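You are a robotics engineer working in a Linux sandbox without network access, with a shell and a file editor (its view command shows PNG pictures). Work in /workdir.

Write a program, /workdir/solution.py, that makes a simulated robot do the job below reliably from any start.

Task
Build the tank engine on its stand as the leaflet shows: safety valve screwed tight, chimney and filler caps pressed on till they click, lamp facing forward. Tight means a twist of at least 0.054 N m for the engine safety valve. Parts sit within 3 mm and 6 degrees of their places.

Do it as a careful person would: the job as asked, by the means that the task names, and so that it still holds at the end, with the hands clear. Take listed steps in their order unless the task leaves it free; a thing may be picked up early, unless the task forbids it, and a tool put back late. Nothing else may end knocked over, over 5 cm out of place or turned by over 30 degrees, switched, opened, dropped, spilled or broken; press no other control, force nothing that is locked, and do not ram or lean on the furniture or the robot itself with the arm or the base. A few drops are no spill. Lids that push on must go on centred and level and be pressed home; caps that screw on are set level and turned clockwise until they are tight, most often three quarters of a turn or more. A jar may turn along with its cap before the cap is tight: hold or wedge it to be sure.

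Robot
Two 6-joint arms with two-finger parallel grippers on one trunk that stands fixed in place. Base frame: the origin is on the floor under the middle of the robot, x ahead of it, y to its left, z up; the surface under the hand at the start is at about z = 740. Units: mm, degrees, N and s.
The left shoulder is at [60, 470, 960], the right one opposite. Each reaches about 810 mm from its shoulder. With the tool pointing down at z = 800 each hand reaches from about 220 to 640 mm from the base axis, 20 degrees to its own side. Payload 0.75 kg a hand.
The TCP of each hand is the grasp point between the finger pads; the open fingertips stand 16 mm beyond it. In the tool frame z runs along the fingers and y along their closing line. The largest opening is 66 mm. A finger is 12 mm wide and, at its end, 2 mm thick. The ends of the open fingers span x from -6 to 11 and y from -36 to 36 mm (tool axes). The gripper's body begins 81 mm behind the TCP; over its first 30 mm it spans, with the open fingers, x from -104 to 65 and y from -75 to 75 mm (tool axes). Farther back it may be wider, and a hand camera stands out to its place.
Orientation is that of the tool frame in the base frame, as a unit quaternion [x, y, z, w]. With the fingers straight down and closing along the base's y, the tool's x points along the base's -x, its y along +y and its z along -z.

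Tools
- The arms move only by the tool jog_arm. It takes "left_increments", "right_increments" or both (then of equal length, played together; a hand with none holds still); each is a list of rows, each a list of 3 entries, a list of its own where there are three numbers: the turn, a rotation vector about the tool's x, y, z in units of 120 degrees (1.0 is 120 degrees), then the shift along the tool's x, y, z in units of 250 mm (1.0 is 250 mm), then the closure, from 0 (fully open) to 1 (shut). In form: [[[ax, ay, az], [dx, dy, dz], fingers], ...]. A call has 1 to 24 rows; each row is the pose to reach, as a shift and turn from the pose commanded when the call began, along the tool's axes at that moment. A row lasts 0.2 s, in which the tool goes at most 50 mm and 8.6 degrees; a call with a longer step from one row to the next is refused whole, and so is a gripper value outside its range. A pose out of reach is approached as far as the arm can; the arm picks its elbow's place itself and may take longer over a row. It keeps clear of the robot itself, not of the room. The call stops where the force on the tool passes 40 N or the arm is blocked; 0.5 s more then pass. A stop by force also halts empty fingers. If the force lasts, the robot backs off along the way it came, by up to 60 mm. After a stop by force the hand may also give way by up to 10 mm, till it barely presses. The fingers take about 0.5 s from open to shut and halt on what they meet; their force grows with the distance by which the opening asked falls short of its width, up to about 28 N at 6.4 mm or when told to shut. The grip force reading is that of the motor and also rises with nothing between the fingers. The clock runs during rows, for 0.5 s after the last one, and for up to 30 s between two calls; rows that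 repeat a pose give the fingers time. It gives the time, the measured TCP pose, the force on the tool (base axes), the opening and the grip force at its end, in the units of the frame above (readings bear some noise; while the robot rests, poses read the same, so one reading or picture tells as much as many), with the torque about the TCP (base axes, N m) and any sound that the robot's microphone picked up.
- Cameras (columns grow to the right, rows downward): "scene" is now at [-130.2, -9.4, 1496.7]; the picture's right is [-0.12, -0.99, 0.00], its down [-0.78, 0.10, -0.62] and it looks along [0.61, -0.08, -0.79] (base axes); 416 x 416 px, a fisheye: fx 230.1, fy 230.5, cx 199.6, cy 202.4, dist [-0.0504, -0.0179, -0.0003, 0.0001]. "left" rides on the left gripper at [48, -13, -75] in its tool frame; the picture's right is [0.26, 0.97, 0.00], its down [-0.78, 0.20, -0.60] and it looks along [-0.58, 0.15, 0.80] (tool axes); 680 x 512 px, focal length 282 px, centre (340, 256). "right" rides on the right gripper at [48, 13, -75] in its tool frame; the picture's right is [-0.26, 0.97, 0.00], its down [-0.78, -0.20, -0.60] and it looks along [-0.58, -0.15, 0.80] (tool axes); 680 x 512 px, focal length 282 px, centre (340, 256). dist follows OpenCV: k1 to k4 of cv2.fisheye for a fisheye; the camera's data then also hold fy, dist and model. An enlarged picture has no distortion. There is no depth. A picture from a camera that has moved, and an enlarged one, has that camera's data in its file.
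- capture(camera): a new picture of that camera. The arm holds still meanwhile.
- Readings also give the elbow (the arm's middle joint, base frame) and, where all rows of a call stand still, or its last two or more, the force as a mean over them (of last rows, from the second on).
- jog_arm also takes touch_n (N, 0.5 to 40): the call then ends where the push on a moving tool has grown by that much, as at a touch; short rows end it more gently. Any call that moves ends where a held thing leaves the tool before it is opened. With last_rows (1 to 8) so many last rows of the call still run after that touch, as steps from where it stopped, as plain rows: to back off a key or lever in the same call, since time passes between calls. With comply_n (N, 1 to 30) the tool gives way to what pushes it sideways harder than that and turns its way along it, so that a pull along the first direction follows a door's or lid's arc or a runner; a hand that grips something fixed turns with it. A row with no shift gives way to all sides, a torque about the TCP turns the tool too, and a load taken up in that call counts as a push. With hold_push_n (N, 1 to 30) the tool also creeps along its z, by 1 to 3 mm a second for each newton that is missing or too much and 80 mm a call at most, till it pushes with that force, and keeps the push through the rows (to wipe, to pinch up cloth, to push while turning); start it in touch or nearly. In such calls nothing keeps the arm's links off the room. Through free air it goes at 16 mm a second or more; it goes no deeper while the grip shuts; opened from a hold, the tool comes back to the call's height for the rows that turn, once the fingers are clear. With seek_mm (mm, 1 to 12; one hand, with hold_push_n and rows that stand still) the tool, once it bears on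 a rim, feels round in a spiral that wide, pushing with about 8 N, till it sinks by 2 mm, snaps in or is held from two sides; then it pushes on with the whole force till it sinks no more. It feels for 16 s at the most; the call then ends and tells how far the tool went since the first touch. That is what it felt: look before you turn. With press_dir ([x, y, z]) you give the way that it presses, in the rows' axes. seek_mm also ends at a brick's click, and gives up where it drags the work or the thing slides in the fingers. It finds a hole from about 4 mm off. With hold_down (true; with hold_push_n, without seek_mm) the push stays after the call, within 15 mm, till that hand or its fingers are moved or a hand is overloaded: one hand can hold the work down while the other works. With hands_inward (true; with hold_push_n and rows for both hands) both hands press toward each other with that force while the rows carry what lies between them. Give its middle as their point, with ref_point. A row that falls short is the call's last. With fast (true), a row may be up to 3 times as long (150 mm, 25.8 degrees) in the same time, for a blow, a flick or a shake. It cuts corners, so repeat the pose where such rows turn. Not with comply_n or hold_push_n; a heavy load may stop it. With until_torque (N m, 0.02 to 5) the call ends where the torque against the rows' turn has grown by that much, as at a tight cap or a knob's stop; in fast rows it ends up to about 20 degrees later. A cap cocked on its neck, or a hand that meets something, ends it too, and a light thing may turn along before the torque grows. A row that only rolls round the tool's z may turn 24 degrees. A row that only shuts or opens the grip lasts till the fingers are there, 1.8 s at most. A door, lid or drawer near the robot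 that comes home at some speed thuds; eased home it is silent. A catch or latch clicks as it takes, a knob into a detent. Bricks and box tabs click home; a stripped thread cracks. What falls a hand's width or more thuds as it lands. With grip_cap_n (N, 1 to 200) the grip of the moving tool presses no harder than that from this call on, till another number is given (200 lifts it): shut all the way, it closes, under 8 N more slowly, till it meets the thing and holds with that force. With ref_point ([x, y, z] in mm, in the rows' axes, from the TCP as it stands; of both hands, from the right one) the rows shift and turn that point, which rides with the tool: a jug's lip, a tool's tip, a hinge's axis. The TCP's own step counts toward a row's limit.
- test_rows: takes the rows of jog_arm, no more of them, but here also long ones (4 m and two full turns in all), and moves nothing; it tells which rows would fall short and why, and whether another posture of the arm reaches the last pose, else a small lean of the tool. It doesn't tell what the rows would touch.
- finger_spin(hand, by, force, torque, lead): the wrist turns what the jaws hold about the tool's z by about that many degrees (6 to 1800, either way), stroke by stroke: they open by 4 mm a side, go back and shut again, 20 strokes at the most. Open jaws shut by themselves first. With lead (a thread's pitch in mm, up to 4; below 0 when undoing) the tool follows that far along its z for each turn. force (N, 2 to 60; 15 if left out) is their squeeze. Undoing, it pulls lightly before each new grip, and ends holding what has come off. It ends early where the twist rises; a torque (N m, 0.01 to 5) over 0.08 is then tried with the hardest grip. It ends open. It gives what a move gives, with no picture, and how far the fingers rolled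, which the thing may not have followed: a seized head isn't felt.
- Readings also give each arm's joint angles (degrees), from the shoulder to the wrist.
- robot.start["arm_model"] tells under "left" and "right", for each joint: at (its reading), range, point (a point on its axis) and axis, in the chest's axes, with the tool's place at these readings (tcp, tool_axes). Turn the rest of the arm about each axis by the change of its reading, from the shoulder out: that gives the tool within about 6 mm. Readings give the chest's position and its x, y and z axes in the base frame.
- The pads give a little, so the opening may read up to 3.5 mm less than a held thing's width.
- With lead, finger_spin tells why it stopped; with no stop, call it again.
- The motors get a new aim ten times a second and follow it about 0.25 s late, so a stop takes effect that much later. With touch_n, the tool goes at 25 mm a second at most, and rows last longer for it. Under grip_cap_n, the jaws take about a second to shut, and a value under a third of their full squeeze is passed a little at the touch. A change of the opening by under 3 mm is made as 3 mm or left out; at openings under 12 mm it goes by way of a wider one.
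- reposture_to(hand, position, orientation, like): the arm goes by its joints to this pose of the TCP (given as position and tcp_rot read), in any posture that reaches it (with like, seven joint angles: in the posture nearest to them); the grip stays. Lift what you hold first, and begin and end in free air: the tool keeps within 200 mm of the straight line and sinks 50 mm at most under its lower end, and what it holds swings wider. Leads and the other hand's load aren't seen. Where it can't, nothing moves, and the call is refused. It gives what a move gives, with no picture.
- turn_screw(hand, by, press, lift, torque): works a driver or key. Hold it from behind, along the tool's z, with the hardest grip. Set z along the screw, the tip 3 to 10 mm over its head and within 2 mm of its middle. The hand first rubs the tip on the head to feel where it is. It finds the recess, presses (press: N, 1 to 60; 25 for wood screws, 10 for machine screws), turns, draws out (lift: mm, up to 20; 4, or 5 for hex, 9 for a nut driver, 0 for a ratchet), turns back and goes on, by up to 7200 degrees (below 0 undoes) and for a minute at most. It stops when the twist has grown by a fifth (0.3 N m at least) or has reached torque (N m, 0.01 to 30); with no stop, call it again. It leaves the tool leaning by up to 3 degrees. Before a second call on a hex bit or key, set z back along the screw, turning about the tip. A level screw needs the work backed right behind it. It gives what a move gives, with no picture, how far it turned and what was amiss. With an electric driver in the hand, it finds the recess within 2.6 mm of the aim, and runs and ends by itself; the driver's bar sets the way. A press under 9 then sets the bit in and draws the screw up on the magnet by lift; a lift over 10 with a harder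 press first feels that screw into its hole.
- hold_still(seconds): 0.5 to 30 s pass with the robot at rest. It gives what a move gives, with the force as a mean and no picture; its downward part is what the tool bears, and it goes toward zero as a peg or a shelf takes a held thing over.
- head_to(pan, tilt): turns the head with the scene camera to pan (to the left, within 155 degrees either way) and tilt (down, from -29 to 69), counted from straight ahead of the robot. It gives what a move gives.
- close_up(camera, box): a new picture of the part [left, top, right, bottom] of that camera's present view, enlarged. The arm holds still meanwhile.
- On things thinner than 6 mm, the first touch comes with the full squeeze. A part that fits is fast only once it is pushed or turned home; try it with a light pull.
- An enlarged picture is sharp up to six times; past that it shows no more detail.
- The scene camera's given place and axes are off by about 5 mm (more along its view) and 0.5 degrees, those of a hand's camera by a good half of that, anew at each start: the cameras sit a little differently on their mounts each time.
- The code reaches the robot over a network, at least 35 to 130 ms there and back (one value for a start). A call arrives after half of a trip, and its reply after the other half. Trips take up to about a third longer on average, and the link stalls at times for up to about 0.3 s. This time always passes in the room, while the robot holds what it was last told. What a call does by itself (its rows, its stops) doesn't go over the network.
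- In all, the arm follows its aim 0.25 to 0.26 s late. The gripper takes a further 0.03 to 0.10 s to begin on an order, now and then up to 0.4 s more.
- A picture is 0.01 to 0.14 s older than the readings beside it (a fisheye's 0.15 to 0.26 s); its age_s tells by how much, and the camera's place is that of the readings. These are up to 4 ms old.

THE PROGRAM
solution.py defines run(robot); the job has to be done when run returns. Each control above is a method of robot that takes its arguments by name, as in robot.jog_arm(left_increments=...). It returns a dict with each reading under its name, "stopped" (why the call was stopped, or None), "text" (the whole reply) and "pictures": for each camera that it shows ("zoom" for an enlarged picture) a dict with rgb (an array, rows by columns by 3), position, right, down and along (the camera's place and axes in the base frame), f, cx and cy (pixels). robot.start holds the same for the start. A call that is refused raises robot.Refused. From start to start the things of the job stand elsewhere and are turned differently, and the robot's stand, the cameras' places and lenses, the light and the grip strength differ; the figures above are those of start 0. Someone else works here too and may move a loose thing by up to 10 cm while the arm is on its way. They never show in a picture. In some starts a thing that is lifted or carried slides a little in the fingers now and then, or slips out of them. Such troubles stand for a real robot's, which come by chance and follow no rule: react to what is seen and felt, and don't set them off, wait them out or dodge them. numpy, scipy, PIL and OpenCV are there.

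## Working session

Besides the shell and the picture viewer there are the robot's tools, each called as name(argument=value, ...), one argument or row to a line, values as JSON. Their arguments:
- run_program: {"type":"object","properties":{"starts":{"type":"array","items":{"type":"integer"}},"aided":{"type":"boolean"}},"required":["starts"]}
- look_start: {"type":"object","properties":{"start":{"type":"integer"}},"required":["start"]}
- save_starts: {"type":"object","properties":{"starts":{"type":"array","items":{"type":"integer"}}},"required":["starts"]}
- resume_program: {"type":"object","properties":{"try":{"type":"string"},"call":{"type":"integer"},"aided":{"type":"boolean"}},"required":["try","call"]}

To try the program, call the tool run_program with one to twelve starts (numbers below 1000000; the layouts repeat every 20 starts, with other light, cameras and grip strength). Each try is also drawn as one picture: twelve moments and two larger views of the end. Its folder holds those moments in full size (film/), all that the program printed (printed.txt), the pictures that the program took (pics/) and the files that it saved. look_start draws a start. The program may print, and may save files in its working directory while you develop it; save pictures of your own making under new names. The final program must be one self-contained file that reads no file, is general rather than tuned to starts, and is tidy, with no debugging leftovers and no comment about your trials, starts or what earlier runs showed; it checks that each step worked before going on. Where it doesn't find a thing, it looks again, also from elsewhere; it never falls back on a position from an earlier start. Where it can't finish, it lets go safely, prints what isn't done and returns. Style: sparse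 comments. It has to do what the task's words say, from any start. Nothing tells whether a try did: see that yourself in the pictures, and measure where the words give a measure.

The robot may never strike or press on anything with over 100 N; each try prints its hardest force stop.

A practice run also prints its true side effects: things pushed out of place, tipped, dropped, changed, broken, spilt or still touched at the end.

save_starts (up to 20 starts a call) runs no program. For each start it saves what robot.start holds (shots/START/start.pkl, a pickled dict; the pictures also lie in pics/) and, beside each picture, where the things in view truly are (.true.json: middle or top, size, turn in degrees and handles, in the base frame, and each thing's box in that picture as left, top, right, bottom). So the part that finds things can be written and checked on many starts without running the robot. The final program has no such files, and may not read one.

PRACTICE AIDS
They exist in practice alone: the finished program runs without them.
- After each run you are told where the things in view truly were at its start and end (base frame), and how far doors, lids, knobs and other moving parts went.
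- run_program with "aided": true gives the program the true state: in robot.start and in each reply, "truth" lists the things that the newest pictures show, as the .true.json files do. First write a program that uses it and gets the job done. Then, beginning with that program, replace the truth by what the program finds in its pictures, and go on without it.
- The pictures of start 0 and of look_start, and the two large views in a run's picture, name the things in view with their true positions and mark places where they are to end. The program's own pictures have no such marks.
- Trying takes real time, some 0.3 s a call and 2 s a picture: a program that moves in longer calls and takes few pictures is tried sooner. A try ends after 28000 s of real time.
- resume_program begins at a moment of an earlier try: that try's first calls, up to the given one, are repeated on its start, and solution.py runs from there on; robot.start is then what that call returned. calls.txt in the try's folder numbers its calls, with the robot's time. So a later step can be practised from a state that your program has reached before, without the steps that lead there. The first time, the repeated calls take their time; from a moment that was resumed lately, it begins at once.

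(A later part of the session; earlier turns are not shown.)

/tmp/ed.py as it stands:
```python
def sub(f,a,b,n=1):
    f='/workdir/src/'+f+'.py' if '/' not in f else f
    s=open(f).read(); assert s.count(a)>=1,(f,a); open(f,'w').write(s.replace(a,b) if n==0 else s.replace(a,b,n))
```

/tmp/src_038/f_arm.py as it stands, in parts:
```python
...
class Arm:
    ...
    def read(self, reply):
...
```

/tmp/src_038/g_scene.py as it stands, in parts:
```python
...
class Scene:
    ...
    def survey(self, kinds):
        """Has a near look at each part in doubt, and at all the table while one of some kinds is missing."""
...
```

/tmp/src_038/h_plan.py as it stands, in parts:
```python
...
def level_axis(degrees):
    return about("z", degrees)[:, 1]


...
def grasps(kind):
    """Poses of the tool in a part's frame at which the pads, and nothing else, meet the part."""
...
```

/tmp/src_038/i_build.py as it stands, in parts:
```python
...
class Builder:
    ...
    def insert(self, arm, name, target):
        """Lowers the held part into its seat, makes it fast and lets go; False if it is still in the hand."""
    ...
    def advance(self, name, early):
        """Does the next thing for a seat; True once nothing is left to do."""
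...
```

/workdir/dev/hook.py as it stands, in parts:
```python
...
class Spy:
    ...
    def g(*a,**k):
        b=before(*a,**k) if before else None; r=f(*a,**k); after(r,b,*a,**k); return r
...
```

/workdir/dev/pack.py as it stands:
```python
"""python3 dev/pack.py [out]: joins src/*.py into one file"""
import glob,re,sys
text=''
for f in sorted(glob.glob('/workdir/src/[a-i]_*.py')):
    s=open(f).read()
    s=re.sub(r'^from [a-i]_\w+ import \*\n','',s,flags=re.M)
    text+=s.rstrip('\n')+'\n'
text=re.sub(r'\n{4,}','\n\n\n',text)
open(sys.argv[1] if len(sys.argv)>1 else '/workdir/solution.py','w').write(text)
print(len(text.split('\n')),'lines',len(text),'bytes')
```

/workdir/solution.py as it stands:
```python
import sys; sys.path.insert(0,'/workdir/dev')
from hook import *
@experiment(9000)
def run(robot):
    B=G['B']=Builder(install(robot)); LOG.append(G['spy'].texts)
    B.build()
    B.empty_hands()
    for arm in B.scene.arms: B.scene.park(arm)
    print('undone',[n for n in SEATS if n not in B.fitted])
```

```bash
cd /workdir; ls runs/038_start96 | head; grep -n -E "^ *(21[5-9]|22[0-9]|23[0-9]|24[0-2]) " runs/038_start96/trace.txt | cut -c1-220 | head -50; grep -n "def pinches" -A75 src/h_plan.py
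```

```text
calls.txt
film
film.png
log.pkl
o
pics
printed.txt
s
solution.py
trace.txt
183:215 376s     follow cap [0.5, 0.6, 0.3] q3 111 F 6
184:217 378s     creep [0.0, -0.4, 0.7] [-0.2, -0.1, 0.0] F 7
185:218 379s     grip 28.00 w 28.00 f 0.00 [0.1, -0.1, -0.3]
186:219 382s     follow None [-0.9, 1.7, -0.6] q3 112 F 6
187:219 382s  plan cab right cost 16.37 stage [ 545. -512.  762.] tilts 29 20 w 42.80 1.1s
188:220 387s     follow None [0.8, -0.6, -0.5] q3 110 F 3
189:221 391s     follow None [-0.9, 1.2, 1.1] q3 59 F 9
190:222 391s    look right [0.8, -0.1, -0.1, -0.0, 0.1, -0.1]
191:222 391s   exam cab True m 0.81 sh 0.65 [3.1, -0.9, 4.2, -1.6, -10.4, -1.2] up 0.46 riv [] truth-me [3.4, -8.5, -0.8] t63 y-6.0
192:222 391s  plan cab right cost 16.37 stage [ 545. -512.  762.] tilts 29 5 w 42.80 1.0s
193:223 394s     follow None [-0.6, 0.3, 0.5] q3 63 F 4
194:224 394s   exam cab True m 0.85 sh 0.66 [0.5, -1.4, -1.1, -3.3, -0.1, -1.8] up 0.47 riv [] truth-me [2.9, -7.1, 0.3] t63 y-6.0
195:225 396s     follow None [0.5, 0.6, 3.3] q3 56 F 13
196:226 398s     follow None [-0.1, 0.7, 0.4] q3 52 F 15
197:226 398s    settle [[0.2, -0.7, -0.3]] calls 2
198:229 401s     creep [3.3, 2.1, 3.8] [0.5, -0.4, 0.3] F 17
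199:230 402s     grip 0.00 w 0.00 f 18.00 [5.2, 3.0, 12.1]
200:231 404s     grip 53.80 w 53.80 f 0.50 [-3.1, -2.2, -12.9]
201:232 406s     follow None [0.0, 1.1, -1.5] q3 60 F 14
202:232 406s >>> cab: the fingers missed the cab
203:232 406s  plan cab right cost 15.88 stage [ 578. -405.  792.] tilts 44 55 w 42.80 1.3s
204:234 414s     follow None [-0.7, 0.0, 0.6] q3 75 F 4
205:235 414s    look right [-0.6, -1.3, -0.4, 0.0, -0.1, -0.0]
206:236 414s   exam cab False m 0.13 sh 0.93 [0.0, 0.0, 0.0, 0.0, 0.0, 0.0] up 0.47 riv [] truth-me [34.9, -1.1, -16.7] t90 y0.0
207:236 414s >>> cab: the cab isn't where it was
208:236 414s  plan valve right cost 12.00 stage [299. -58. 747.] tilts 15 15 w 16.00 2.3s
209:237 421s     follow None [0.2, -0.5, 1.1] q3 57 F 4
210:239 421s   exam valve True m 0.79 sh 1.00 [0.3, -0.0, -0.4, 0.3, -1.1, 0.1] up 0.03 riv [] truth-me [3.7, -6.7, 0.8] t90 y91.0
211:240 423s     follow None [-0.9, -0.2, 1.1] q3 58 F 2
212:241 425s     follow None [1.1, 0.5, 1.7] q3 57 F 10
213:242 426s     follow None [-1.2, -1.0, -3.2] q3 59 F 9
21:def pinches(kind):
22-    """Where a part can be pinched: the middle, the closing line, the width there and a cost."""
23-    X, Y, Z = np.eye(3)
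24-    turns, rolls = range(0, 180, 15), (0, -12, 12, -24, 24, -36, 36, -48, 48)
25-    return {
26-        "wheelset": [((0, 0, 0), X, 7, 0)],
27-        "chassis": [((3, s * 31, -3.5), Y, 30, 0) for s in SIDES],
28-        "toolbox": [((0, 0, 9), Y, 15.5, 0), ((0, 0, 9), X, 30.5, 0.3), ((0, 0, 9), Z, 17.6, 1)],
29-        "tank": [((x, 0, 19), Y, 21, abs(x) / 25) for x in (-42, -28, -14, 0, 14, 28, 42)]
30-                + [((40, 0, 32.5), level_axis(a), 7.7, 8) for a in (45, 90, 135)] + [((0, 0, 14.5), Z, 29, 2)],
31-        "lamp": [((0, 0, 13), level_axis(a), 14, 0) for a in range(-45, 46, 15)] + [((0, 0, 12.5), Z, 25, 2)]
32-                + [((0.7, 0, 13), level_axis(a), 16, 1.5) for a in range(60, 121, 15)] + [((0, 0, 3.5), level_axis(a), 14, 2) for a in turns],
33-        "smokebox": [((0, 0, 36), rolled_axis(a), 48, abs(a) / 30) for a in rolls]
34-                    + [((2, y, z), X, 39.5, 1) for y, z in ((0, 51), (11, 36), (-11, 36))]
35-                    + [((0, 0, z), level_axis(a), 9.6, z / 2 - 30) for z in (65.5, 67.5) for a in turns],
36-        "boiler": [((x, 0, 36), rolled_axis(a), 42, toll + abs(a) / 30) for x, toll in ((-27, 9), (-6, 0), (9, 0.4)) for a in rolls]
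37-                  + [((3, 0, 62), level_axis(a), 13, 3) for a in turns] + [((3, 0, 41), Z, 52, 3)],
38-        "valve": [((0, 0, 14), Y, 16, 0), ((0, 0, 18), Y, 16, 0.3), ((0, 0, 2.5), Y, 16, 3), ((0, 0, 8.5), Z, 30.6, 2)],
39-        "sand dome": [((0, 0, 9), Y, 20.8, 0)],
40-        "steam dome": [((0, 0, 11), Y, 24.9, 0)],
41-        "bunker": [((0, y, 25), X, 18.5, abs(y) / 25) for y in (-16, 0, 16)] + [((0, 0, 22), Y, 60, 1.5)],
42-        "gas tank": [((0, 0, z), Y, 25.5, abs(z - 26) / 25) for z in (18, 26, 33)],
43-        "cab": [((0, y, z), X, 45, abs(y) / 25) for y, z in ((0, 74), (0, 58), (-9, 74), (9, 74), (-30, 45), (30, 45))]
44-               + [((x, s * 42.75, 79), Y, 2.5, 4) for x in (-9, 0, 9) for s in SIDES]
45-               + [((s * 21.25, 0, 77), X, 2.5, 3) for s in SIDES] + [((x, s * 43, 21.4), Z, 42.8, 4) for x in (-4, 0, 4) for s in SIDES],
46-        "roof": [((0, 0, 20), X, 17.8, 0), ((0, 0, 20), Y, 17.8, 0.3)] + [((0, y, 10), X, 53, 1 + abs(y) / 25) for y in (-20, 0, 20)],
47-        "cap": [((0, 0, 6.5), Y, 15, 0), ((0, 0, 8.5), Y, 15, 0.6), ((0, 0, 10.3), Y, 15, 1.5), ((0, 0, 6.1), Z, 12.3, 2)],
48-        "chimney": [((0, 0, z), Y, 15.5, abs(z - 26) / 20) for z in (16, 24, 31)] + [((0, 0, 44), Y, 21.6, 2), ((0, 0, 24), Z, 48, 3)],
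49-    }[kind]
50-
51-
52-@cache
53-def grasps(kind):
54-    """Poses of the tool in a part's frame at which the pads, and nothing else, meet the part."""
55-    part, found = Body(kind, SHAPES[kind], np.eye(4)), []
56-    for middle, axis, width, cost in pinches(kind):
57-        x = unit(np.cross(axis, UP if abs(axis[2]) < 0.9 else [1, 0, 0]))
58-        flips = [axis] if kind in ROUND and not axis[2] else [axis, -axis]
59-        leans = np.arange(-180, 180, 5.0)
60-        if kind == "wheelset" or kind in ROUND and axis[2]:
61-            leans = leans[np.abs(leans) < (16 if kind == "wheelset" else 6)]
62-        for y in flips:
63-            z = rot(np.multiply.outer(leans, axis)) @ np.cross(x, -axis)
64-            R = np.stack([np.cross(y, z), np.broadcast_to(y, z.shape), z], -1)
65-            for aside, bite, toll in BITES[:4 if kind == "cap" else 1 if kind in PLAIN else 2]:
66-                T = frame(R, middle - R @ (TIP + [aside, 0, -bite]))
67-                T = T[hand_gaps(T, width + 2.4, [part], 3.0) > -0.6] if width < 63 else T
68-                T = T[pad_gaps(T, width, part) > -0.7]
69-                found += [(pose, width, cost + toll) for pose in T]
70-    return Grasps(*map(np.array, zip(*found)))
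71-
72-
73-def pad_gaps(T, width, part):
74-    points = hand_points(T, width)[:, HAND_POINTS[:, 2] > -12]
75-    return gaps(points, np.zeros(points.shape[1]), [part], 3.0)
76-
77-
78-# ---------------------------------------------------------------- plans to bring a part to its place
79-
80-Leg = namedtuple("Leg", "cost arm grasp width spare source target final")
81-PICK_SPARE, DROP_SPARE, REGRASP = 11, 4, 4
82-HAVENS = np.array([(290, 0), (370, 0)] + [(x, s * y) for s in SIDES for x, y in ((390, 130), (420, 330), (560, 260))])
83-CELL = 4
84-
85-
86-def strain(arm, T, rise, weight=0, slack=0):
87-    """How awkward tool poses are for an arm, also when raised; infinite where it can't take them."""
88-    cost = (angle(T[..., :3, 2], -UP) / 45) ** 2 + (angle(T[..., :3, :3] @ arm.camera.local[:3, 2], -UP) / 70) ** 2
89-    for q, spare in ((arm.joints(T), slack), (arm.joints(shift(0, 0, rise) @ T), slack + 5)):
90-        room = np.minimum(q - Q_LOW, Q_HIGH - q)
91-        cost = cost + np.maximum(1 - room / [5, 10, 26 + 30 * weight, 15, 12, 10], 0) ** 2 @ [1, 1, 2.5, 1, 1, 1]
92-        cost = np.where((room + np.multiply.outer(spare, [0.5, 0.1, 1, 0.5, 0.3, 0.5])).min(-1) > 0, cost, np.inf)
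93-    if weight > 0.2:
94-        cost = cost + 5 * np.maximum(overload(arm.hand, arm.joints(T), weight) + 0.2, 0)
95-    wrist = (T[..., :3, 3] - WRIST * T[..., :3, 2] - SHOULDER[arm.hand])[..., :2]
96-    return np.where(norm(wrist) > 200, cost, np.inf)
```

```bash
cd /workdir; grep -n -E "^(7[7-9][0-9]|80[0-3]) " runs/038_start96/trace.txt | cut -c1-200 | head -40; grep -n "def survey" -A45 src/g_scene.py; sed -n 423,451p src/i_build.py; grep -n "def fetch" -A70 src/i_build.py; grep -n '"cab"' -A12 src/c_models.py | head -50
```

```text
688:777 1334s found [] missing ['cab']
689:778 1341s     follow None [0.1, -0.2, -0.5] q3 122 F 3
690:779 1341s found [] missing ['cab']
691:780 1345s     follow None [0.3, 0.9, 0.3] q3 93 F 8
692:781 1345s found [] missing ['cab']
693:782 1349s     follow None [0.1, -0.3, -2.3] q3 140 F 6
694:783 1349s found [] missing ['cab']
695:784 1354s     follow None [-0.6, -0.3, -0.2] q3 39 F 15
696:785 1354s found ['cab'] missing []
697:786 1354s   exam cab True m 0.77 sh 0.76 [4.9, 25.2, -11.6, 2.3, 1.5, 1.6] up 0.00 riv [] truth-me [3.8, -6.7, 0.1] t90 y0.0
698:786 1354s  plan cab right cost 40.78 stage [ 575. -336.  792.] tilts 50 40 w 42.80 2.0s
699:787 1360s     follow None [-0.7, -0.1, 0.9] q3 56 F 2
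700:789 1360s   exam cab True m 0.78 sh 0.81 [-0.2, -0.5, 0.0, -0.2, 0.0, -0.3] up 0.00 riv [] truth-me [4.0, -6.2, 0.0] t90 y0.0
701:790 1363s     follow None [1.2, 0.4, 0.9] q3 50 F 3
702:791 1364s     follow None [0.3, -1.5, 0.2] q3 46 F 14
703:792 1366s     follow None [-1.2, 0.6, -3.1] q3 51 F 16
704:793 1367s     follow None [0.7, -0.4, 0.7] q3 46 F 14
705:793 1367s    settle [[-0.9, 0.3, -0.9]] calls 4
706:794 1368s     creep [-1.5, -0.9, -0.4] [-0.2, -0.1, 0.0] F 14
707:795 1370s     grip 0.00 w 0.00 f 16.70 [0.5, 1.6, -0.2]
708:796 1371s     grip 61.80 w 61.80 f 0.10 [-0.1, 0.2, -0.2]
709:797 1373s     follow None [-0.4, 0.8, -3.0] q3 56 F 15
710:797 1373s >>> cab: the fingers missed the cab
711:797 1373s  plan cab right cost 42.27 stage [ 430. -144.  792.] tilts 55 35 w 42.80 2.9s
712:799 1383s     follow None [-0.6, -1.1, -2.5] q3 62 F 3
713:801 1383s   exam cab False m 0.24 sh 0.74 [0.0, 0.0, 0.0, 0.0, 0.0, 0.0] up 0.00 riv [] truth-me [9.0, 18.8, 0.0] t90 y6.0
714:801 1383s >>> cab: the cab isn't where it was
715:802 1388s     follow None [-0.2, 0.3, -2.9] q3 65 F 10
716:803 1388s found ['cab'] missing []
368:    def survey(self, kinds):
369-        """Has a near look at each part in doubt, and at all the table while one of some kinds is missing."""
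370-        spots = list(apply(self.bench.T, [(x * s, y, 0) for y, s in ((-130, 1), (110, -1)) for x in range(-480, 481, 240)]))
371-        if self.last_loss is not None:
372-            spots = sorted(spots + [self.last_loss] * 2, key=lambda spot: norm(spot - self.last_loss))
373-        spots, seen = [Body("table", None, shift(spot)) for spot in spots], []
374-        spots = spots[:2] + [None] + spots[2:]
375-        for _ in range(60):
376-            parts, wanting = [part for part in self.loose if doubtful(part)], set(kinds) & set(self.missing())
377-            if not parts and not (wanting and spots):
378-                break
379-            aim = max(parts, key=lambda part: part.middle[1]) if parts else spots.pop(0)
380-            if aim is None:
381-                self.find_parts(self.overview(), 2)
382-                continue
383-            try:
384-                aim.sights = aim.sights if parts else seen[-1:]
385-                arm = self.peer(aim, 140 if parts else 220)
386-                seen.append(aim.middle - arm.camera.middle)
387-                self.inspect(arm, aim)
388-            except Setback:
389-                aim.sights.append(-UP)
390-
391-    def look_at_load(self, arm):
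392-        """Learns how the held part sits in the fingers; False if that is other than thought, or can't be made out."""
393-        part, view = arm.load, self.look(arm)
394-        near, others, axes, start = arm.close_up(view, part), self.things(part), arm.tool.T[:3, :3], part.T
395-        skew, pad = 0.25 if part.kind in FLAT_SIDED else 1.5, apply(arm.tool.T, PAD)
396-        fit([near], [part], {part: leeway([1, 0.5, 1], [skew, 4, skew], axes)}, others, (3, 1.5, 1))
397-        total, match, _ = np.max([evidence([near], part.at(T), others) for T in (start, part.T)], 0)
398-        sure = max(match, edge_support([near], [part], others)) > SURE
399-        turns = (0, -12, 12, -28, 28, -45, 45, -65, 65, -90, 90)[:0 if sure else 5 if match > 0.4 else None]
400-        tries = [(part.T @ D, 0) for _, D in part.rivals]
401-        tries += [(shift(0, 0, -slide) @ turned(start, rot(turn * axes[:, 1]), pad), match + 0.05) for turn in turns for slide in (0, 6)]
402-        total += np.clip(0.1 * total, 10, 40)
403-        for T, needed in tries:
404-            other = part.at(T)
405-            fit([near], [other], {other: leeway([3, 0.7, 3], [skew, 10, skew], axes)}, others, (7, 3.5, 2, 1), 150)
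406-            proof = evidence([near], other, others)
407-            if proof.total > total and proof.match > max(needed, LIKELY):
408-                part.T, part.rivals, total, match = other.T, [], proof.total, proof.match
409-        if part.kind == "lamp":
410-            spin([near], part, others, 180, 20)
411-            spin([near], part, others, 12, 2)
412-            back = rotvec((inv(part.T) @ start)[:3, :3])[2]
413-            part.T = part.T @ frame(about("z", back * (abs(back) < 10)))
    def build(self):
        scene = self.scene
        scene.find_parts(scene.find_fixtures(), 2)
        self.fitted["stand"] = scene.bench
        for arm in scene.arms:
            scene.calibrate(arm)
        scene.survey(KIT)
        urgent = {part.kind for part in scene.loose if scene.behind_engine(part.middle) and self.planner(part).shut_in()}
        for name, seat in SEATS.items():
            for later in list(SEATS)[:2:-1]:
                if name == "chassis" or name == WHEELSETS[0] and SEATS[later].kind in urgent:
                    self.bring(later, early=True)
            for _ in range(2):
                if name not in self.fitted and set(WHEELSETS if name == "chassis" else [seat.on]) <= set(self.fitted):
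                    self.bring(name)


def run(robot):
    builder = Builder(robot)
    try:
        builder.build()
    except TROUBLES as trouble:
        print(trouble)
    builder.empty_hands()
    for arm in builder.scene.arms:
        with suppress(*TROUBLES):
            builder.scene.park(arm)
    undone = [name for name in SEATS if name not in builder.fitted]
    print("Not done: " + ", ".join(undone) if undone else "The engine is built.")
348:    def fetch(self, parts, name, early):
349-        """Picks up the handiest of some parts, or first a neighbour that is in its way."""
350-        planners = [self.planner(part, name) for part in parts]
351-        plans = [(leg, planner.part) for planner in planners if (leg := planner.first_leg(self.shunned, early))]
352-        if not plans or min(leg.cost for leg, _ in plans) > 12:
353-            blockers = [planner.blocker() for planner in planners]
354-            others = [other for other in blockers if other and other not in parts] if all(blockers) else []
355-            plans = [(leg, other) for other in others if (leg := self.planner(other).first_leg(self.shunned, True))] or plans
356-        if not plans:
357-            for part in parts:
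358-                put_in_doubt(part)
359-            raise Setback(f"there is no way to bring the {name} to its place")
360-        leg, part = min(plans, key=lambda plan: plan[0].cost)
361-        if part.kind == "chassis" and self.scene.over_engine(part.middle + 30 * UP):
362-            self.misses = 2
363-        if self.take(part, leg):
364-            self.robot.clicked = False
365-            self.scene.lift(leg.arm, shift(0, 0, 18) @ leg.arm.tool.T)
366-            self.check_load(leg.arm)
367-
368-    def advance(self, name, early):
369-        """Does the next thing for a seat; True once nothing is left to do."""
370-        scene, kind = self.scene, SEATS[name].kind
371-        holder = next((arm for arm in scene.arms if arm.load), None)
372-        if holder:
373-            part = holder.load
374-            done = self.deliver(holder, name, early)
375-        else:
376-            scene.survey([] if early else [kind])
377-            parts = [part for part in scene.loose if part.kind == kind and self.socket_of(part) in (None, name)]
378-            part = next((part for part in parts if self.socket_of(part)), None)
379-            parts = [part for part in parts if not early or scene.behind_engine(part.middle)]
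380-            if not parts and not early:
381-                raise Setback(f"the {name} isn't in sight")
382-            if part is None:
383-                if parts:
384-                    self.fetch(parts, name, early)
385-                return not parts
386-            done = self.fasten(part, name)
387-        if done:
388-            self.adopt(part, name)
389-        return done
390-
391-    def recover(self):
392-        for arm in self.scene.arms:
393-            with suppress(Setback):
394-                self.scene.steady(arm)
395-            if arm.load and arm.width < 0.4 * self.held_width:
396-                part = arm.load
397-                self.unload(arm)
398-                self.scene.forget(part)
399-
400-    def bring(self, name, early=False):
401-        """Brings a part to its seat; early, it only fetches parts of that kind out from behind the stand."""
402-        self.shunned, self.misses, self.doubts, setbacks = [], 0, 0, 0
403-        for _ in range(10 if early else 30):
404-            try:
405-                if self.advance(name, early):
406-                    return
407-            except TROUBLES as trouble:
408-                print(f"{name}: {trouble}")
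409-                self.recover()
410-                setbacks += 1
411-                if setbacks > (2 if early else 6):
412-                    break
413-        self.empty_hands()
414-
415-    def empty_hands(self):
416-        for arm in self.scene.arms:
417-            for let_go in (self.put_back, self.put_back, self.release):
418-                if arm.load:
188:          "bunker": bunker, "gas tank": gas_tank, "cab": cab, "roof": roof, "cap": cap, "chimney": chimney,
189-          "bench": bench, "table": table, "leaflet": leaflet, "finger": finger, "palm": palm,
190-          "shroud": shroud, "platform": platform}
191-SHAPES = {kind: Shape(model(), 0 if kind == "finger" else 0.15) for kind, model in MODELS.items()}
192-SHAPES["board"], SHAPES["fixtures"] = Shape(bench()[:1]), Shape(bench()[1:])
193-SHAPES["other finger"] = Shape([(corners * [1, -1, 1], paint) for corners, paint in finger()])
194-
195-# Large and telling parts come first: what they explain can't be taken for a small one.
196:KIT = {"chassis": 1, "cab": 1, "boiler": 1, "tank": 2, "roof": 1, "smokebox": 1, "bunker": 1, "gas tank": 1, "wheelset": 2,
197-       "chimney": 1, "steam dome": 1, "toolbox": 1, "sand dome": 1, "valve": 1, "lamp": 1, "cap": 2}
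198:WEIGHTS = {"chassis": 0.64, "boiler": 0.45, "smokebox": 0.3, "wheelset": 0.14, "cab": 0.15, "tank": 0.1, "bunker": 0.1, "gas tank": 0.08}
199-ROUND = ("gas tank", "chimney", "steam dome", "sand dome", "valve", "cap")
200:TWO_WAY = ("toolbox", "bunker", "cab", "roof")
```

```bash
cd /workdir; grep -l "w 42.80" runs/03[4-8]_*/trace.txt; grep -h -A14 "w 42.80" runs/03[4-8]_*/trace.txt | grep -E "grip |>>>|w 42.80" | cut -c1-160 | head -40
```

```text
runs/034_start56/trace.txt
runs/036_start76/trace.txt
runs/037_start96/trace.txt
runs/038_start96/trace.txt
822 1213s  plan cab right cost 15.21 stage [ 431. -130.  793.] tilts 55 40 w 42.80 1.5s
830 1227s     grip 0.00 w 41.80 f 28.10 [0.6, 0.3, -0.6]
194 332s  plan cab right cost 16.37 stage [ 471. -557.  762.] tilts 33 20 w 42.80 1.6s
203 349s     grip 0.00 w 0.00 f 16.60 [-0.1, 0.5, -0.1]
204 351s     grip 53.80 w 53.60 f 0.10 [-0.1, 0.5, -0.1]
205 352s >>> cab: the fingers missed the cab
205 352s  plan cab right cost 16.09 stage [ 582. -408.  793.] tilts 43 55 w 42.80 1.7s
210 361s  plan cab right cost 15.76 stage [ 582. -408.  793.] tilts 37 55 w 42.80 1.9s
219 374s     grip 0.00 w 42.00 f 24.20 [0.4, 0.7, 1.0]
228 442s  plan cab right cost 15.67 stage [ 578. -405.  792.] tilts 43 55 w 42.80 2.2s
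236 458s     grip 0.00 w 41.80 f 23.40 [0.2, 0.7, -0.9]
219 382s  plan cab right cost 16.37 stage [ 545. -512.  762.] tilts 29 20 w 42.80 1.1s
222 391s  plan cab right cost 16.37 stage [ 545. -512.  762.] tilts 29 5 w 42.80 1.0s
230 402s     grip 0.00 w 0.00 f 18.00 [5.2, 3.0, 12.1]
231 404s     grip 53.80 w 53.80 f 0.50 [-3.1, -2.2, -12.9]
232 406s >>> cab: the fingers missed the cab
232 406s  plan cab right cost 15.88 stage [ 578. -405.  792.] tilts 44 55 w 42.80 1.3s
236 414s >>> cab: the cab isn't where it was
246 431s     grip 0.00 w 14.60 f 22.90 [0.5, -1.2, -0.2]
786 1354s  plan cab right cost 40.78 stage [ 575. -336.  792.] tilts 50 40 w 42.80 2.0s
795 1370s     grip 0.00 w 0.00 f 16.70 [0.5, 1.6, -0.2]
796 1371s     grip 61.80 w 61.80 f 0.10 [-0.1, 0.2, -0.2]
797 1373s >>> cab: the fingers missed the cab
797 1373s  plan cab right cost 42.27 stage [ 430. -144.  792.] tilts 55 35 w 42.80 2.9s
801 1383s >>> cab: the cab isn't where it was
804 1388s >>> cab: there is no way to bring the cab to its place
807 1393s >>> cab: there is no way to bring the cab to its place
```

```bash
cd /workdir; grep -n "^BITES\|^PLAIN\|^TIP\|^PAD" src/*.py; grep -n "def cab" -A14 src/c_models.py; grep -n "def missing" -A6 src/g_scene.py; grep -n "def forget" -A10 src/g_scene.py; grep -n "def take" -A62 src/i_build.py
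```

```text
src/g_scene.py:66:PAD = np.array([2.8, 0, 12.5])
src/h_plan.py:6:TIP = np.array([2.8, 0, 17.0])
src/h_plan.py:9:BITES = ((0, 5.5, 0), (0, 3, 0.6), (3, 3, 1.6), (-3, 3, 1.6))
src/h_plan.py:10:PLAIN = ("wheelset", "chassis", "toolbox", "sand dome", "steam dome", "bunker", "gas tank", "cab")
131:def cab():
132-    pieces = []
133-    for s in SIDES:
134-        y = s * 41.5, s * 44.0
135-        pieces += [(box(s * 20.0, s * 22.5, -44.0, 44.0, 0, 84.0), GREEN), (box(-20.0, 20.0, *y, 0, 41.8), GREEN),
136-                   (box(-20.0, 20.0, *y, 76.0, 84.0), GREEN), (box(-20.0, 20.0, s * 28.0, s * 41.5, 0, 5.2), BLACK),
137-                   (box(-14.5, 14.5, s * 41.5, s * 45.0, 41.8, 42.8), BRASS),
138-                   (box(s * 19.9, s * 20.0, -41.5, 41.5, 0, 80), DIM), (box(-20.0, 20.0, s * 41.4, s * 41.5, 0, 41.8), DIM)]
139-        for e in SIDES:
140-            pieces += [(box(e * 14.5, e * 20.0, *y, 41.8, 76.0), GREEN),
141-                       (lathe([(10.1, s * 19.6), (10.1, s * 22.9)], (0, e * 27.0, 66.0), "x", 20), BRASS)]
142-    return pieces
143-
144-
145-def roof():
98:    def missing(self):
99-        kinds = [part.kind for part in self.loose + self.built]
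100-        return [kind for kind, count in KIT.items() for _ in range(count - kinds.count(kind))]
101-
102-    def forget(self, part):
103-        self.loose.remove(part)
104-        self.last_loss = part.middle
102:    def forget(self, part):
103-        self.loose.remove(part)
104-        self.last_loss = part.middle
105-
106-    def over_engine(self, places):
107-        x, y, z = apply(inv(self.bench.T), places).T
108-        return (np.abs(x) < 130) & (np.abs(y) < 50) & (z > 40)
109-
110-    def behind_engine(self, places):
111-        x, y, _ = np.moveaxis(apply(inv(self.bench.T), places), -1, 0)
112-        return (np.abs(x) < 230) & (y < -30)
86:    def take(self, part, leg, force=200):
87-        """Takes hold of a part as a leg has it; False if the part turns out to lie otherwise."""
88-        scene, arm = self.scene, leg.arm
89-        arm.opening, assumed = min(leg.width + leg.spare, OPEN), part.T
90-        grasp = leg.source @ leg.grasp
91-        way = self.way_out(arm, grasp)
92-        self.shunned.append((arm, grasp))
93-        scene.travel(arm, shift(HOVER * way) @ grasp)
94-        if not scene.confirm(arm, scene.look(arm), part):
95-            raise Setback(f"the {part.kind} isn't where it was")
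96-        self.straighten(part)
97-        if doubtful(part) and self.doubts < 3 or not alike(part.kind, part.T, assumed, 4 + self.doubts, 5 + 2 * self.doubts):
98-            self.shunned.pop()
99-            self.doubts += 1
100-            return False
101-        grasp = part.T @ inv(assumed) @ grasp
102-        arm.settle(shift(5.5 * way) @ grasp, -way, PAD[None], 0.9)
103-        if arm.creep(grasp, PAD, -way) > 3.5:
104-            arm.move(shift(HOVER * way) @ grasp, pace=15)
105-            raise Setback(f"the fingers didn't get round the {part.kind}")
106-        slack = inv(arm.tool.T) @ grasp
107-        arm.grip(0, grip_cap_n=force)
108-        if abs(arm.width + 0.8 - leg.width) > min(4, 0.6 * leg.width):
109-            arm.grip(leg.width + leg.spare)
110-            arm.move(shift(HOVER * way) @ grasp, pace=15)
111-            raise Setback(f"the fingers missed the {part.kind}")
112-        self.shunned.pop()
113-        part.carrier, arm.load, self.taken_at, self.held_width, self.doubts = arm.tool, part, arm.tool.T, arm.width, 0
114-        part.local = shift(slack[0, 3], 0, slack[2, 3]) @ inv(leg.grasp)
115-        return True
116-
117-    def check_load(self, arm):
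118-        """Whether the held part still sits in the fingers as it did."""
119-        if arm.width < 0.4 * self.held_width:
120-            raise Setback(f"the {arm.load.kind} slipped out of the fingers")
121-        self.doubts = 0 if self.scene.look_at_load(arm) else self.doubts + 1
122-        return not self.doubts
123-
124-    def unload(self, arm):
125-        part, T = arm.load, arm.load.T
126-        part.carrier, part.local, arm.load, self.doubts = None, T, None, 0
127-
128-    def release(self, arm):
129-        """Opens as far as there is room and draws the hand away."""
130-        openings = np.minimum(self.held_width + np.arange(DROP_SPARE, 18, 2), OPEN)
131-        room = hand_gaps(np.array([arm.tool.T] * len(openings)), openings, self.scene.obstacles())
132-        self.unload(arm)
133-        arm.grip(openings[np.argmax(np.minimum(room + 1, (openings - self.held_width) / 2))])
134-        arm.move(shift(HOVER * self.way_out(arm, arm.tool.T)) @ arm.tool.T, pace=9)
135-
136-    def put_down(self, arm, target, insist=False):
137-        part = arm.load
138-        self.scene.travel(arm, shift(0, 0, 22) @ target @ inv(part.local))
139-        if insist or self.check_load(arm):
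140-            goal = nearest_twin(part.kind, target, part.T) @ inv(part.local)
141-            arm.move(shift(0, 0, 5) @ goal, pace=8)
142-            arm.creep(goal, PAD, -UP)
143-            self.release(arm)
144-            self.misses = 0
145-
146-    def put_back(self, arm):
147-        """Puts the held part down where it was taken from, however it sits in the fingers."""
148-        there = arm.load.at(self.taken_at @ arm.load.local)
```

```bash
cd /workdir; cat > /tmp/e39.py <<'EOF'
import sys; sys.path.insert(0,'/tmp')
from ed import sub
sub('i_build','def advance(self, name, early):','def advance(self, name, early, search):')
sub('i_build','scene.survey([] if early else [kind])','scene.survey([kind] if search else [])')
sub('i_build','for _ in range(10 if early else 30):','for _ in range(12 if early else 30):')
sub('i_build','if self.advance(name, early):','if self.advance(name, early, setbacks > 0 or not early):')
sub('i_build','if setbacks > (2 if early else 6):','if setbacks > (3 if early else 6):')
sub('h_plan','''+ [((s * 21.25, 0, 77), X, 2.5, 3) for s in SIDES] + [((x, s * 43, 21.4), Z, 42.8, 4) for x in (-4, 0, 4) for s in SIDES],''',
'''+ [((s * 21.25, 0, 77), X, 2.5, 3) for s in SIDES]
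               + [((x, s * y, 21.4), Z, 42.8, toll) for x in (-4, 0, 4) for y, toll in ((40, 4), (43, 5)) for s in SIDES],''')
EOF
python3 /tmp/e39.py && python3 dev/pack.py; wc solution.py; python3 -m pyflakes solution.py 2>&1 | head; grep -n "print(\|open(\|truth\|import " solution.py; grep -n "#" solution.py | cut -c1-170; awk 'length>140' solution.py | wc -l
python3 - <<'EOF'
import sys,time; sys.path.insert(0,'/workdir')
import solution as S, numpy as np
t=time.time(); g=S.grasps('cab'); print(time.time()-t, len(g[0]), [(c,int((g[2]==c).sum())) for c in np.unique(g[2])], [(c,int(((g[2]==c)&(g[1]==42.8)).sum())) for c in (4,5)])
EOF
```

```text
2636 lines 137573 bytes
  2635  17183 137573 solution.py
python3.13: No module named pyflakes
2:import re
3:from collections import namedtuple
4:from contextlib import suppress
5:from functools import cache
7:import cv2
8:import numpy as np
9:from scipy.linalg import block_diag
10:from scipy.spatial import ConvexHull
11:from scipy.spatial.transform import Rotation
2592:                print(f"{name}: {trouble}")
2629:        print(trouble)
2635:    print("Not done: " + ", ".join(undone) if undone else "The engine is built.")
18:# ---------------------------------------------------------------- frames
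85:# ---------------------------------------------------------------- arm kinematics
147:# ---------------------------------------------------------------- shapes made of convex pieces
299:# ---------------------------------------------------------------- the kit: x forward, y left, z up from a part's foot
490:# Large and telling parts come first: what they explain can't be taken for a small one.
498:# ---------------------------------------------------------------- pictures
502:# Each paint is a mixture of Gaussians in tone: weight, mean and the lower triangle of the covariance's root.
620:# ---------------------------------------------------------------- fitting bodies to the edges in pictures
812:# ---------------------------------------------------------------- searching pictures for parts
1154:# ---------------------------------------------------------------- an arm: what it reads, where it truly is, how to move it
1157:# Spreads of what makes the readings untrue: the shoulder's pose, the joints' zeros, the tool's mount and a local rest.
1163:# Degrees a row: for the elbow by its angle, for a rising shoulder by its overload.
1479:# ---------------------------------------------------------------- room for the hand
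1538:# ---------------------------------------------------------------- what is where
1593:    # ---- moving about
1690:    # ---- the head's camera
1757:    # ---- the hands' cameras
1892:# ---------------------------------------------------------------- ways to hold a part
1896:# Where on the pad a part is met: aside of its middle line and behind its tip, and a cost.
1967:# ---------------------------------------------------------------- plans to bring a part to its place
2188:# ---------------------------------------------------------------- building
2190:# A seat: the kind of part, what it goes on and where, and the drops that lead there, each (forward, from, to) of that place.
2260:    # ---- taking hold and letting go
2336:    # ---- putting a part on the engine
2458:        # These strokes turn a loose valve's hexagon by half a face.
2511:    # ---- the order of things
1
1.0877900123596191 1666 [(np.float64(0.0), 256), (np.float64(0.36), 228), (np.float64(1.2), 238), (np.float64(3.0), 124), (np.float64(4.0), 524), (np.float64(5.0), 296)] [(4, 248), (5, 296)]
```

```bash
cd /workdir; python3 - <<'EOF'
import symtable, builtins, ast, sys
src=open('solution.py').read()
sys.path.insert(0,'.'); import solution as S
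top=symtable.symtable(src,'s','exec'); used=set()
def walk(t):
    for s in t.get_symbols():
        if s.is_global() and s.is_referenced():
            used.add(s.get_name())
            if not hasattr(S,s.get_name()) and not hasattr(builtins,s.get_name()): print('undefined',s.get_name(),t.get_name())
    for c in t.get_children(): walk(c)
walk(top)
print('unused globals',[n for n in vars(S) if not n.startswith('__') and n not in used])
tree=ast.parse(src); attrs={n.attr for n in ast.walk(tree) if isinstance(n,ast.Attribute) and isinstance(n.ctx,ast.Load)}
print('unused methods',[f.name for c in ast.walk(tree) if isinstance(c,ast.ClassDef) for f in c.body if isinstance(f,ast.FunctionDef) and f.name not in attrs and not f.name.startswith('__')])
print('while loops',[n.lineno for n in ast.walk(tree) if isinstance(n,ast.While)])
EOF
awk 'length>140 {print NR": "length}' solution.py; head -17 solution.py; cp solution.py /tmp/packed_039.py; rm -rf /tmp/src_039; cp -r src /tmp/src_039
```

```text
undefined s top
undefined x top
undefined y top
undefined kind top
undefined model top
undefined corners top
undefined paint top
unused globals ['run']
unused methods []
while loops [610, 948]
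1920: 142
"""Builds the model tank engine on its stand, in the order of its leaflet."""
import re
from collections import namedtuple
from contextlib import suppress
from functools import cache

import cv2
import numpy as np
from scipy.linalg import block_diag
from scipy.spatial import ConvexHull
from scipy.spatial.transform import Rotation

HANDS = ("left", "right")
UP = np.array([0.0, 0.0, 1.0])
RANDOM = np.random.default_rng(1)
```

```bash
cd /workdir; sed -n '606,617p;942,960p' solution.py; python3 - <<'EOF'
import sys; sys.path.insert(0,'/tmp')
from ed import sub
sub('h_plan','''+ [((0.7, 0, 13), level_axis(a), 16, 1.5) for a in range(60, 121, 15)] + [((0, 0, 3.5), level_axis(a), 14, 2) for a in turns],''',
'''+ [((0.7, 0, 13), level_axis(a), 16, 1.5) for a in range(60, 121, 15)]
                + [((0, 0, 3.5), level_axis(a), 14, 2) for a in turns],''')
EOF
python3 dev/pack.py; awk 'length>140 {print NR": "length}' solution.py; python3 -c "import solution"; cp solution.py /tmp/packed_039.py; rm -rf /tmp/src_039; cp -r src /tmp/src_039
```

```text
    def colours(self, uv, step=1.0):
        """Colours at a grid of pixels that lie about a step apart; what is overexposed is taken for cream."""
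        level = int(np.clip(np.log2(step * 1.2), 0, 4))
        while len(self.levels) <= level:
            self.levels.append(cv2.pyrDown(self.levels[-1]))
        at = ((uv - 0.5) / 2 ** level).astype(np.float32).reshape(len(uv), -1, 2)
        raw = cv2.remap(self.levels[level], at, None, cv2.INTER_LINEAR, borderMode=cv2.BORDER_REPLICATE).reshape(-1, 3)
        rgb, glaring = raw * self.camera.balance, np.flatnonzero(raw[:, 1] > 238)
        cream = np.minimum(np.max(rgb[glaring] / CREAM_RGB, 1, keepdims=True), 1.1) * CREAM_RGB
        rgb[glaring] += np.clip((raw[glaring] - np.float32(238)) / 12, 0, 1) * (cream - rgb[glaring])
        return rgb.reshape(uv.shape[:-1] + (3,))
            R, middles, scores = R[best], middles[best], scores[best]
        return [(scores[i], frame(R[i], middles[i] - R[i] @ shape.middle)) for i in np.argsort(-scores)]

    @staticmethod
    def distinct(R, scores, count, apart):
        order, chosen = np.argsort(-scores)[:600], []
        while len(order) and len(chosen) < count:
            chosen.append(order[0])
            order = order[np.sum(R[order] * R[order[0]], (1, 2)) < 1 + 2 * np.cos(np.radians(apart))]
        return chosen


def gap_below(body, grounds):
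    """How far a body stands off what it could lie on; an upright valve's stub may be in a hole."""
    points = np.vstack([body.shape.skin(1500)[0], hull_corners(body.shape)])
    if body.kind == "valve" and body.T[2, 2] > 0.9:
        points = points[points[:, 2] > -0.2]
    return min(ground.shape.depth(apply(inv(ground.T) @ body.T, points), 60).min() for ground in grounds)

2637 lines 137589 bytes
```

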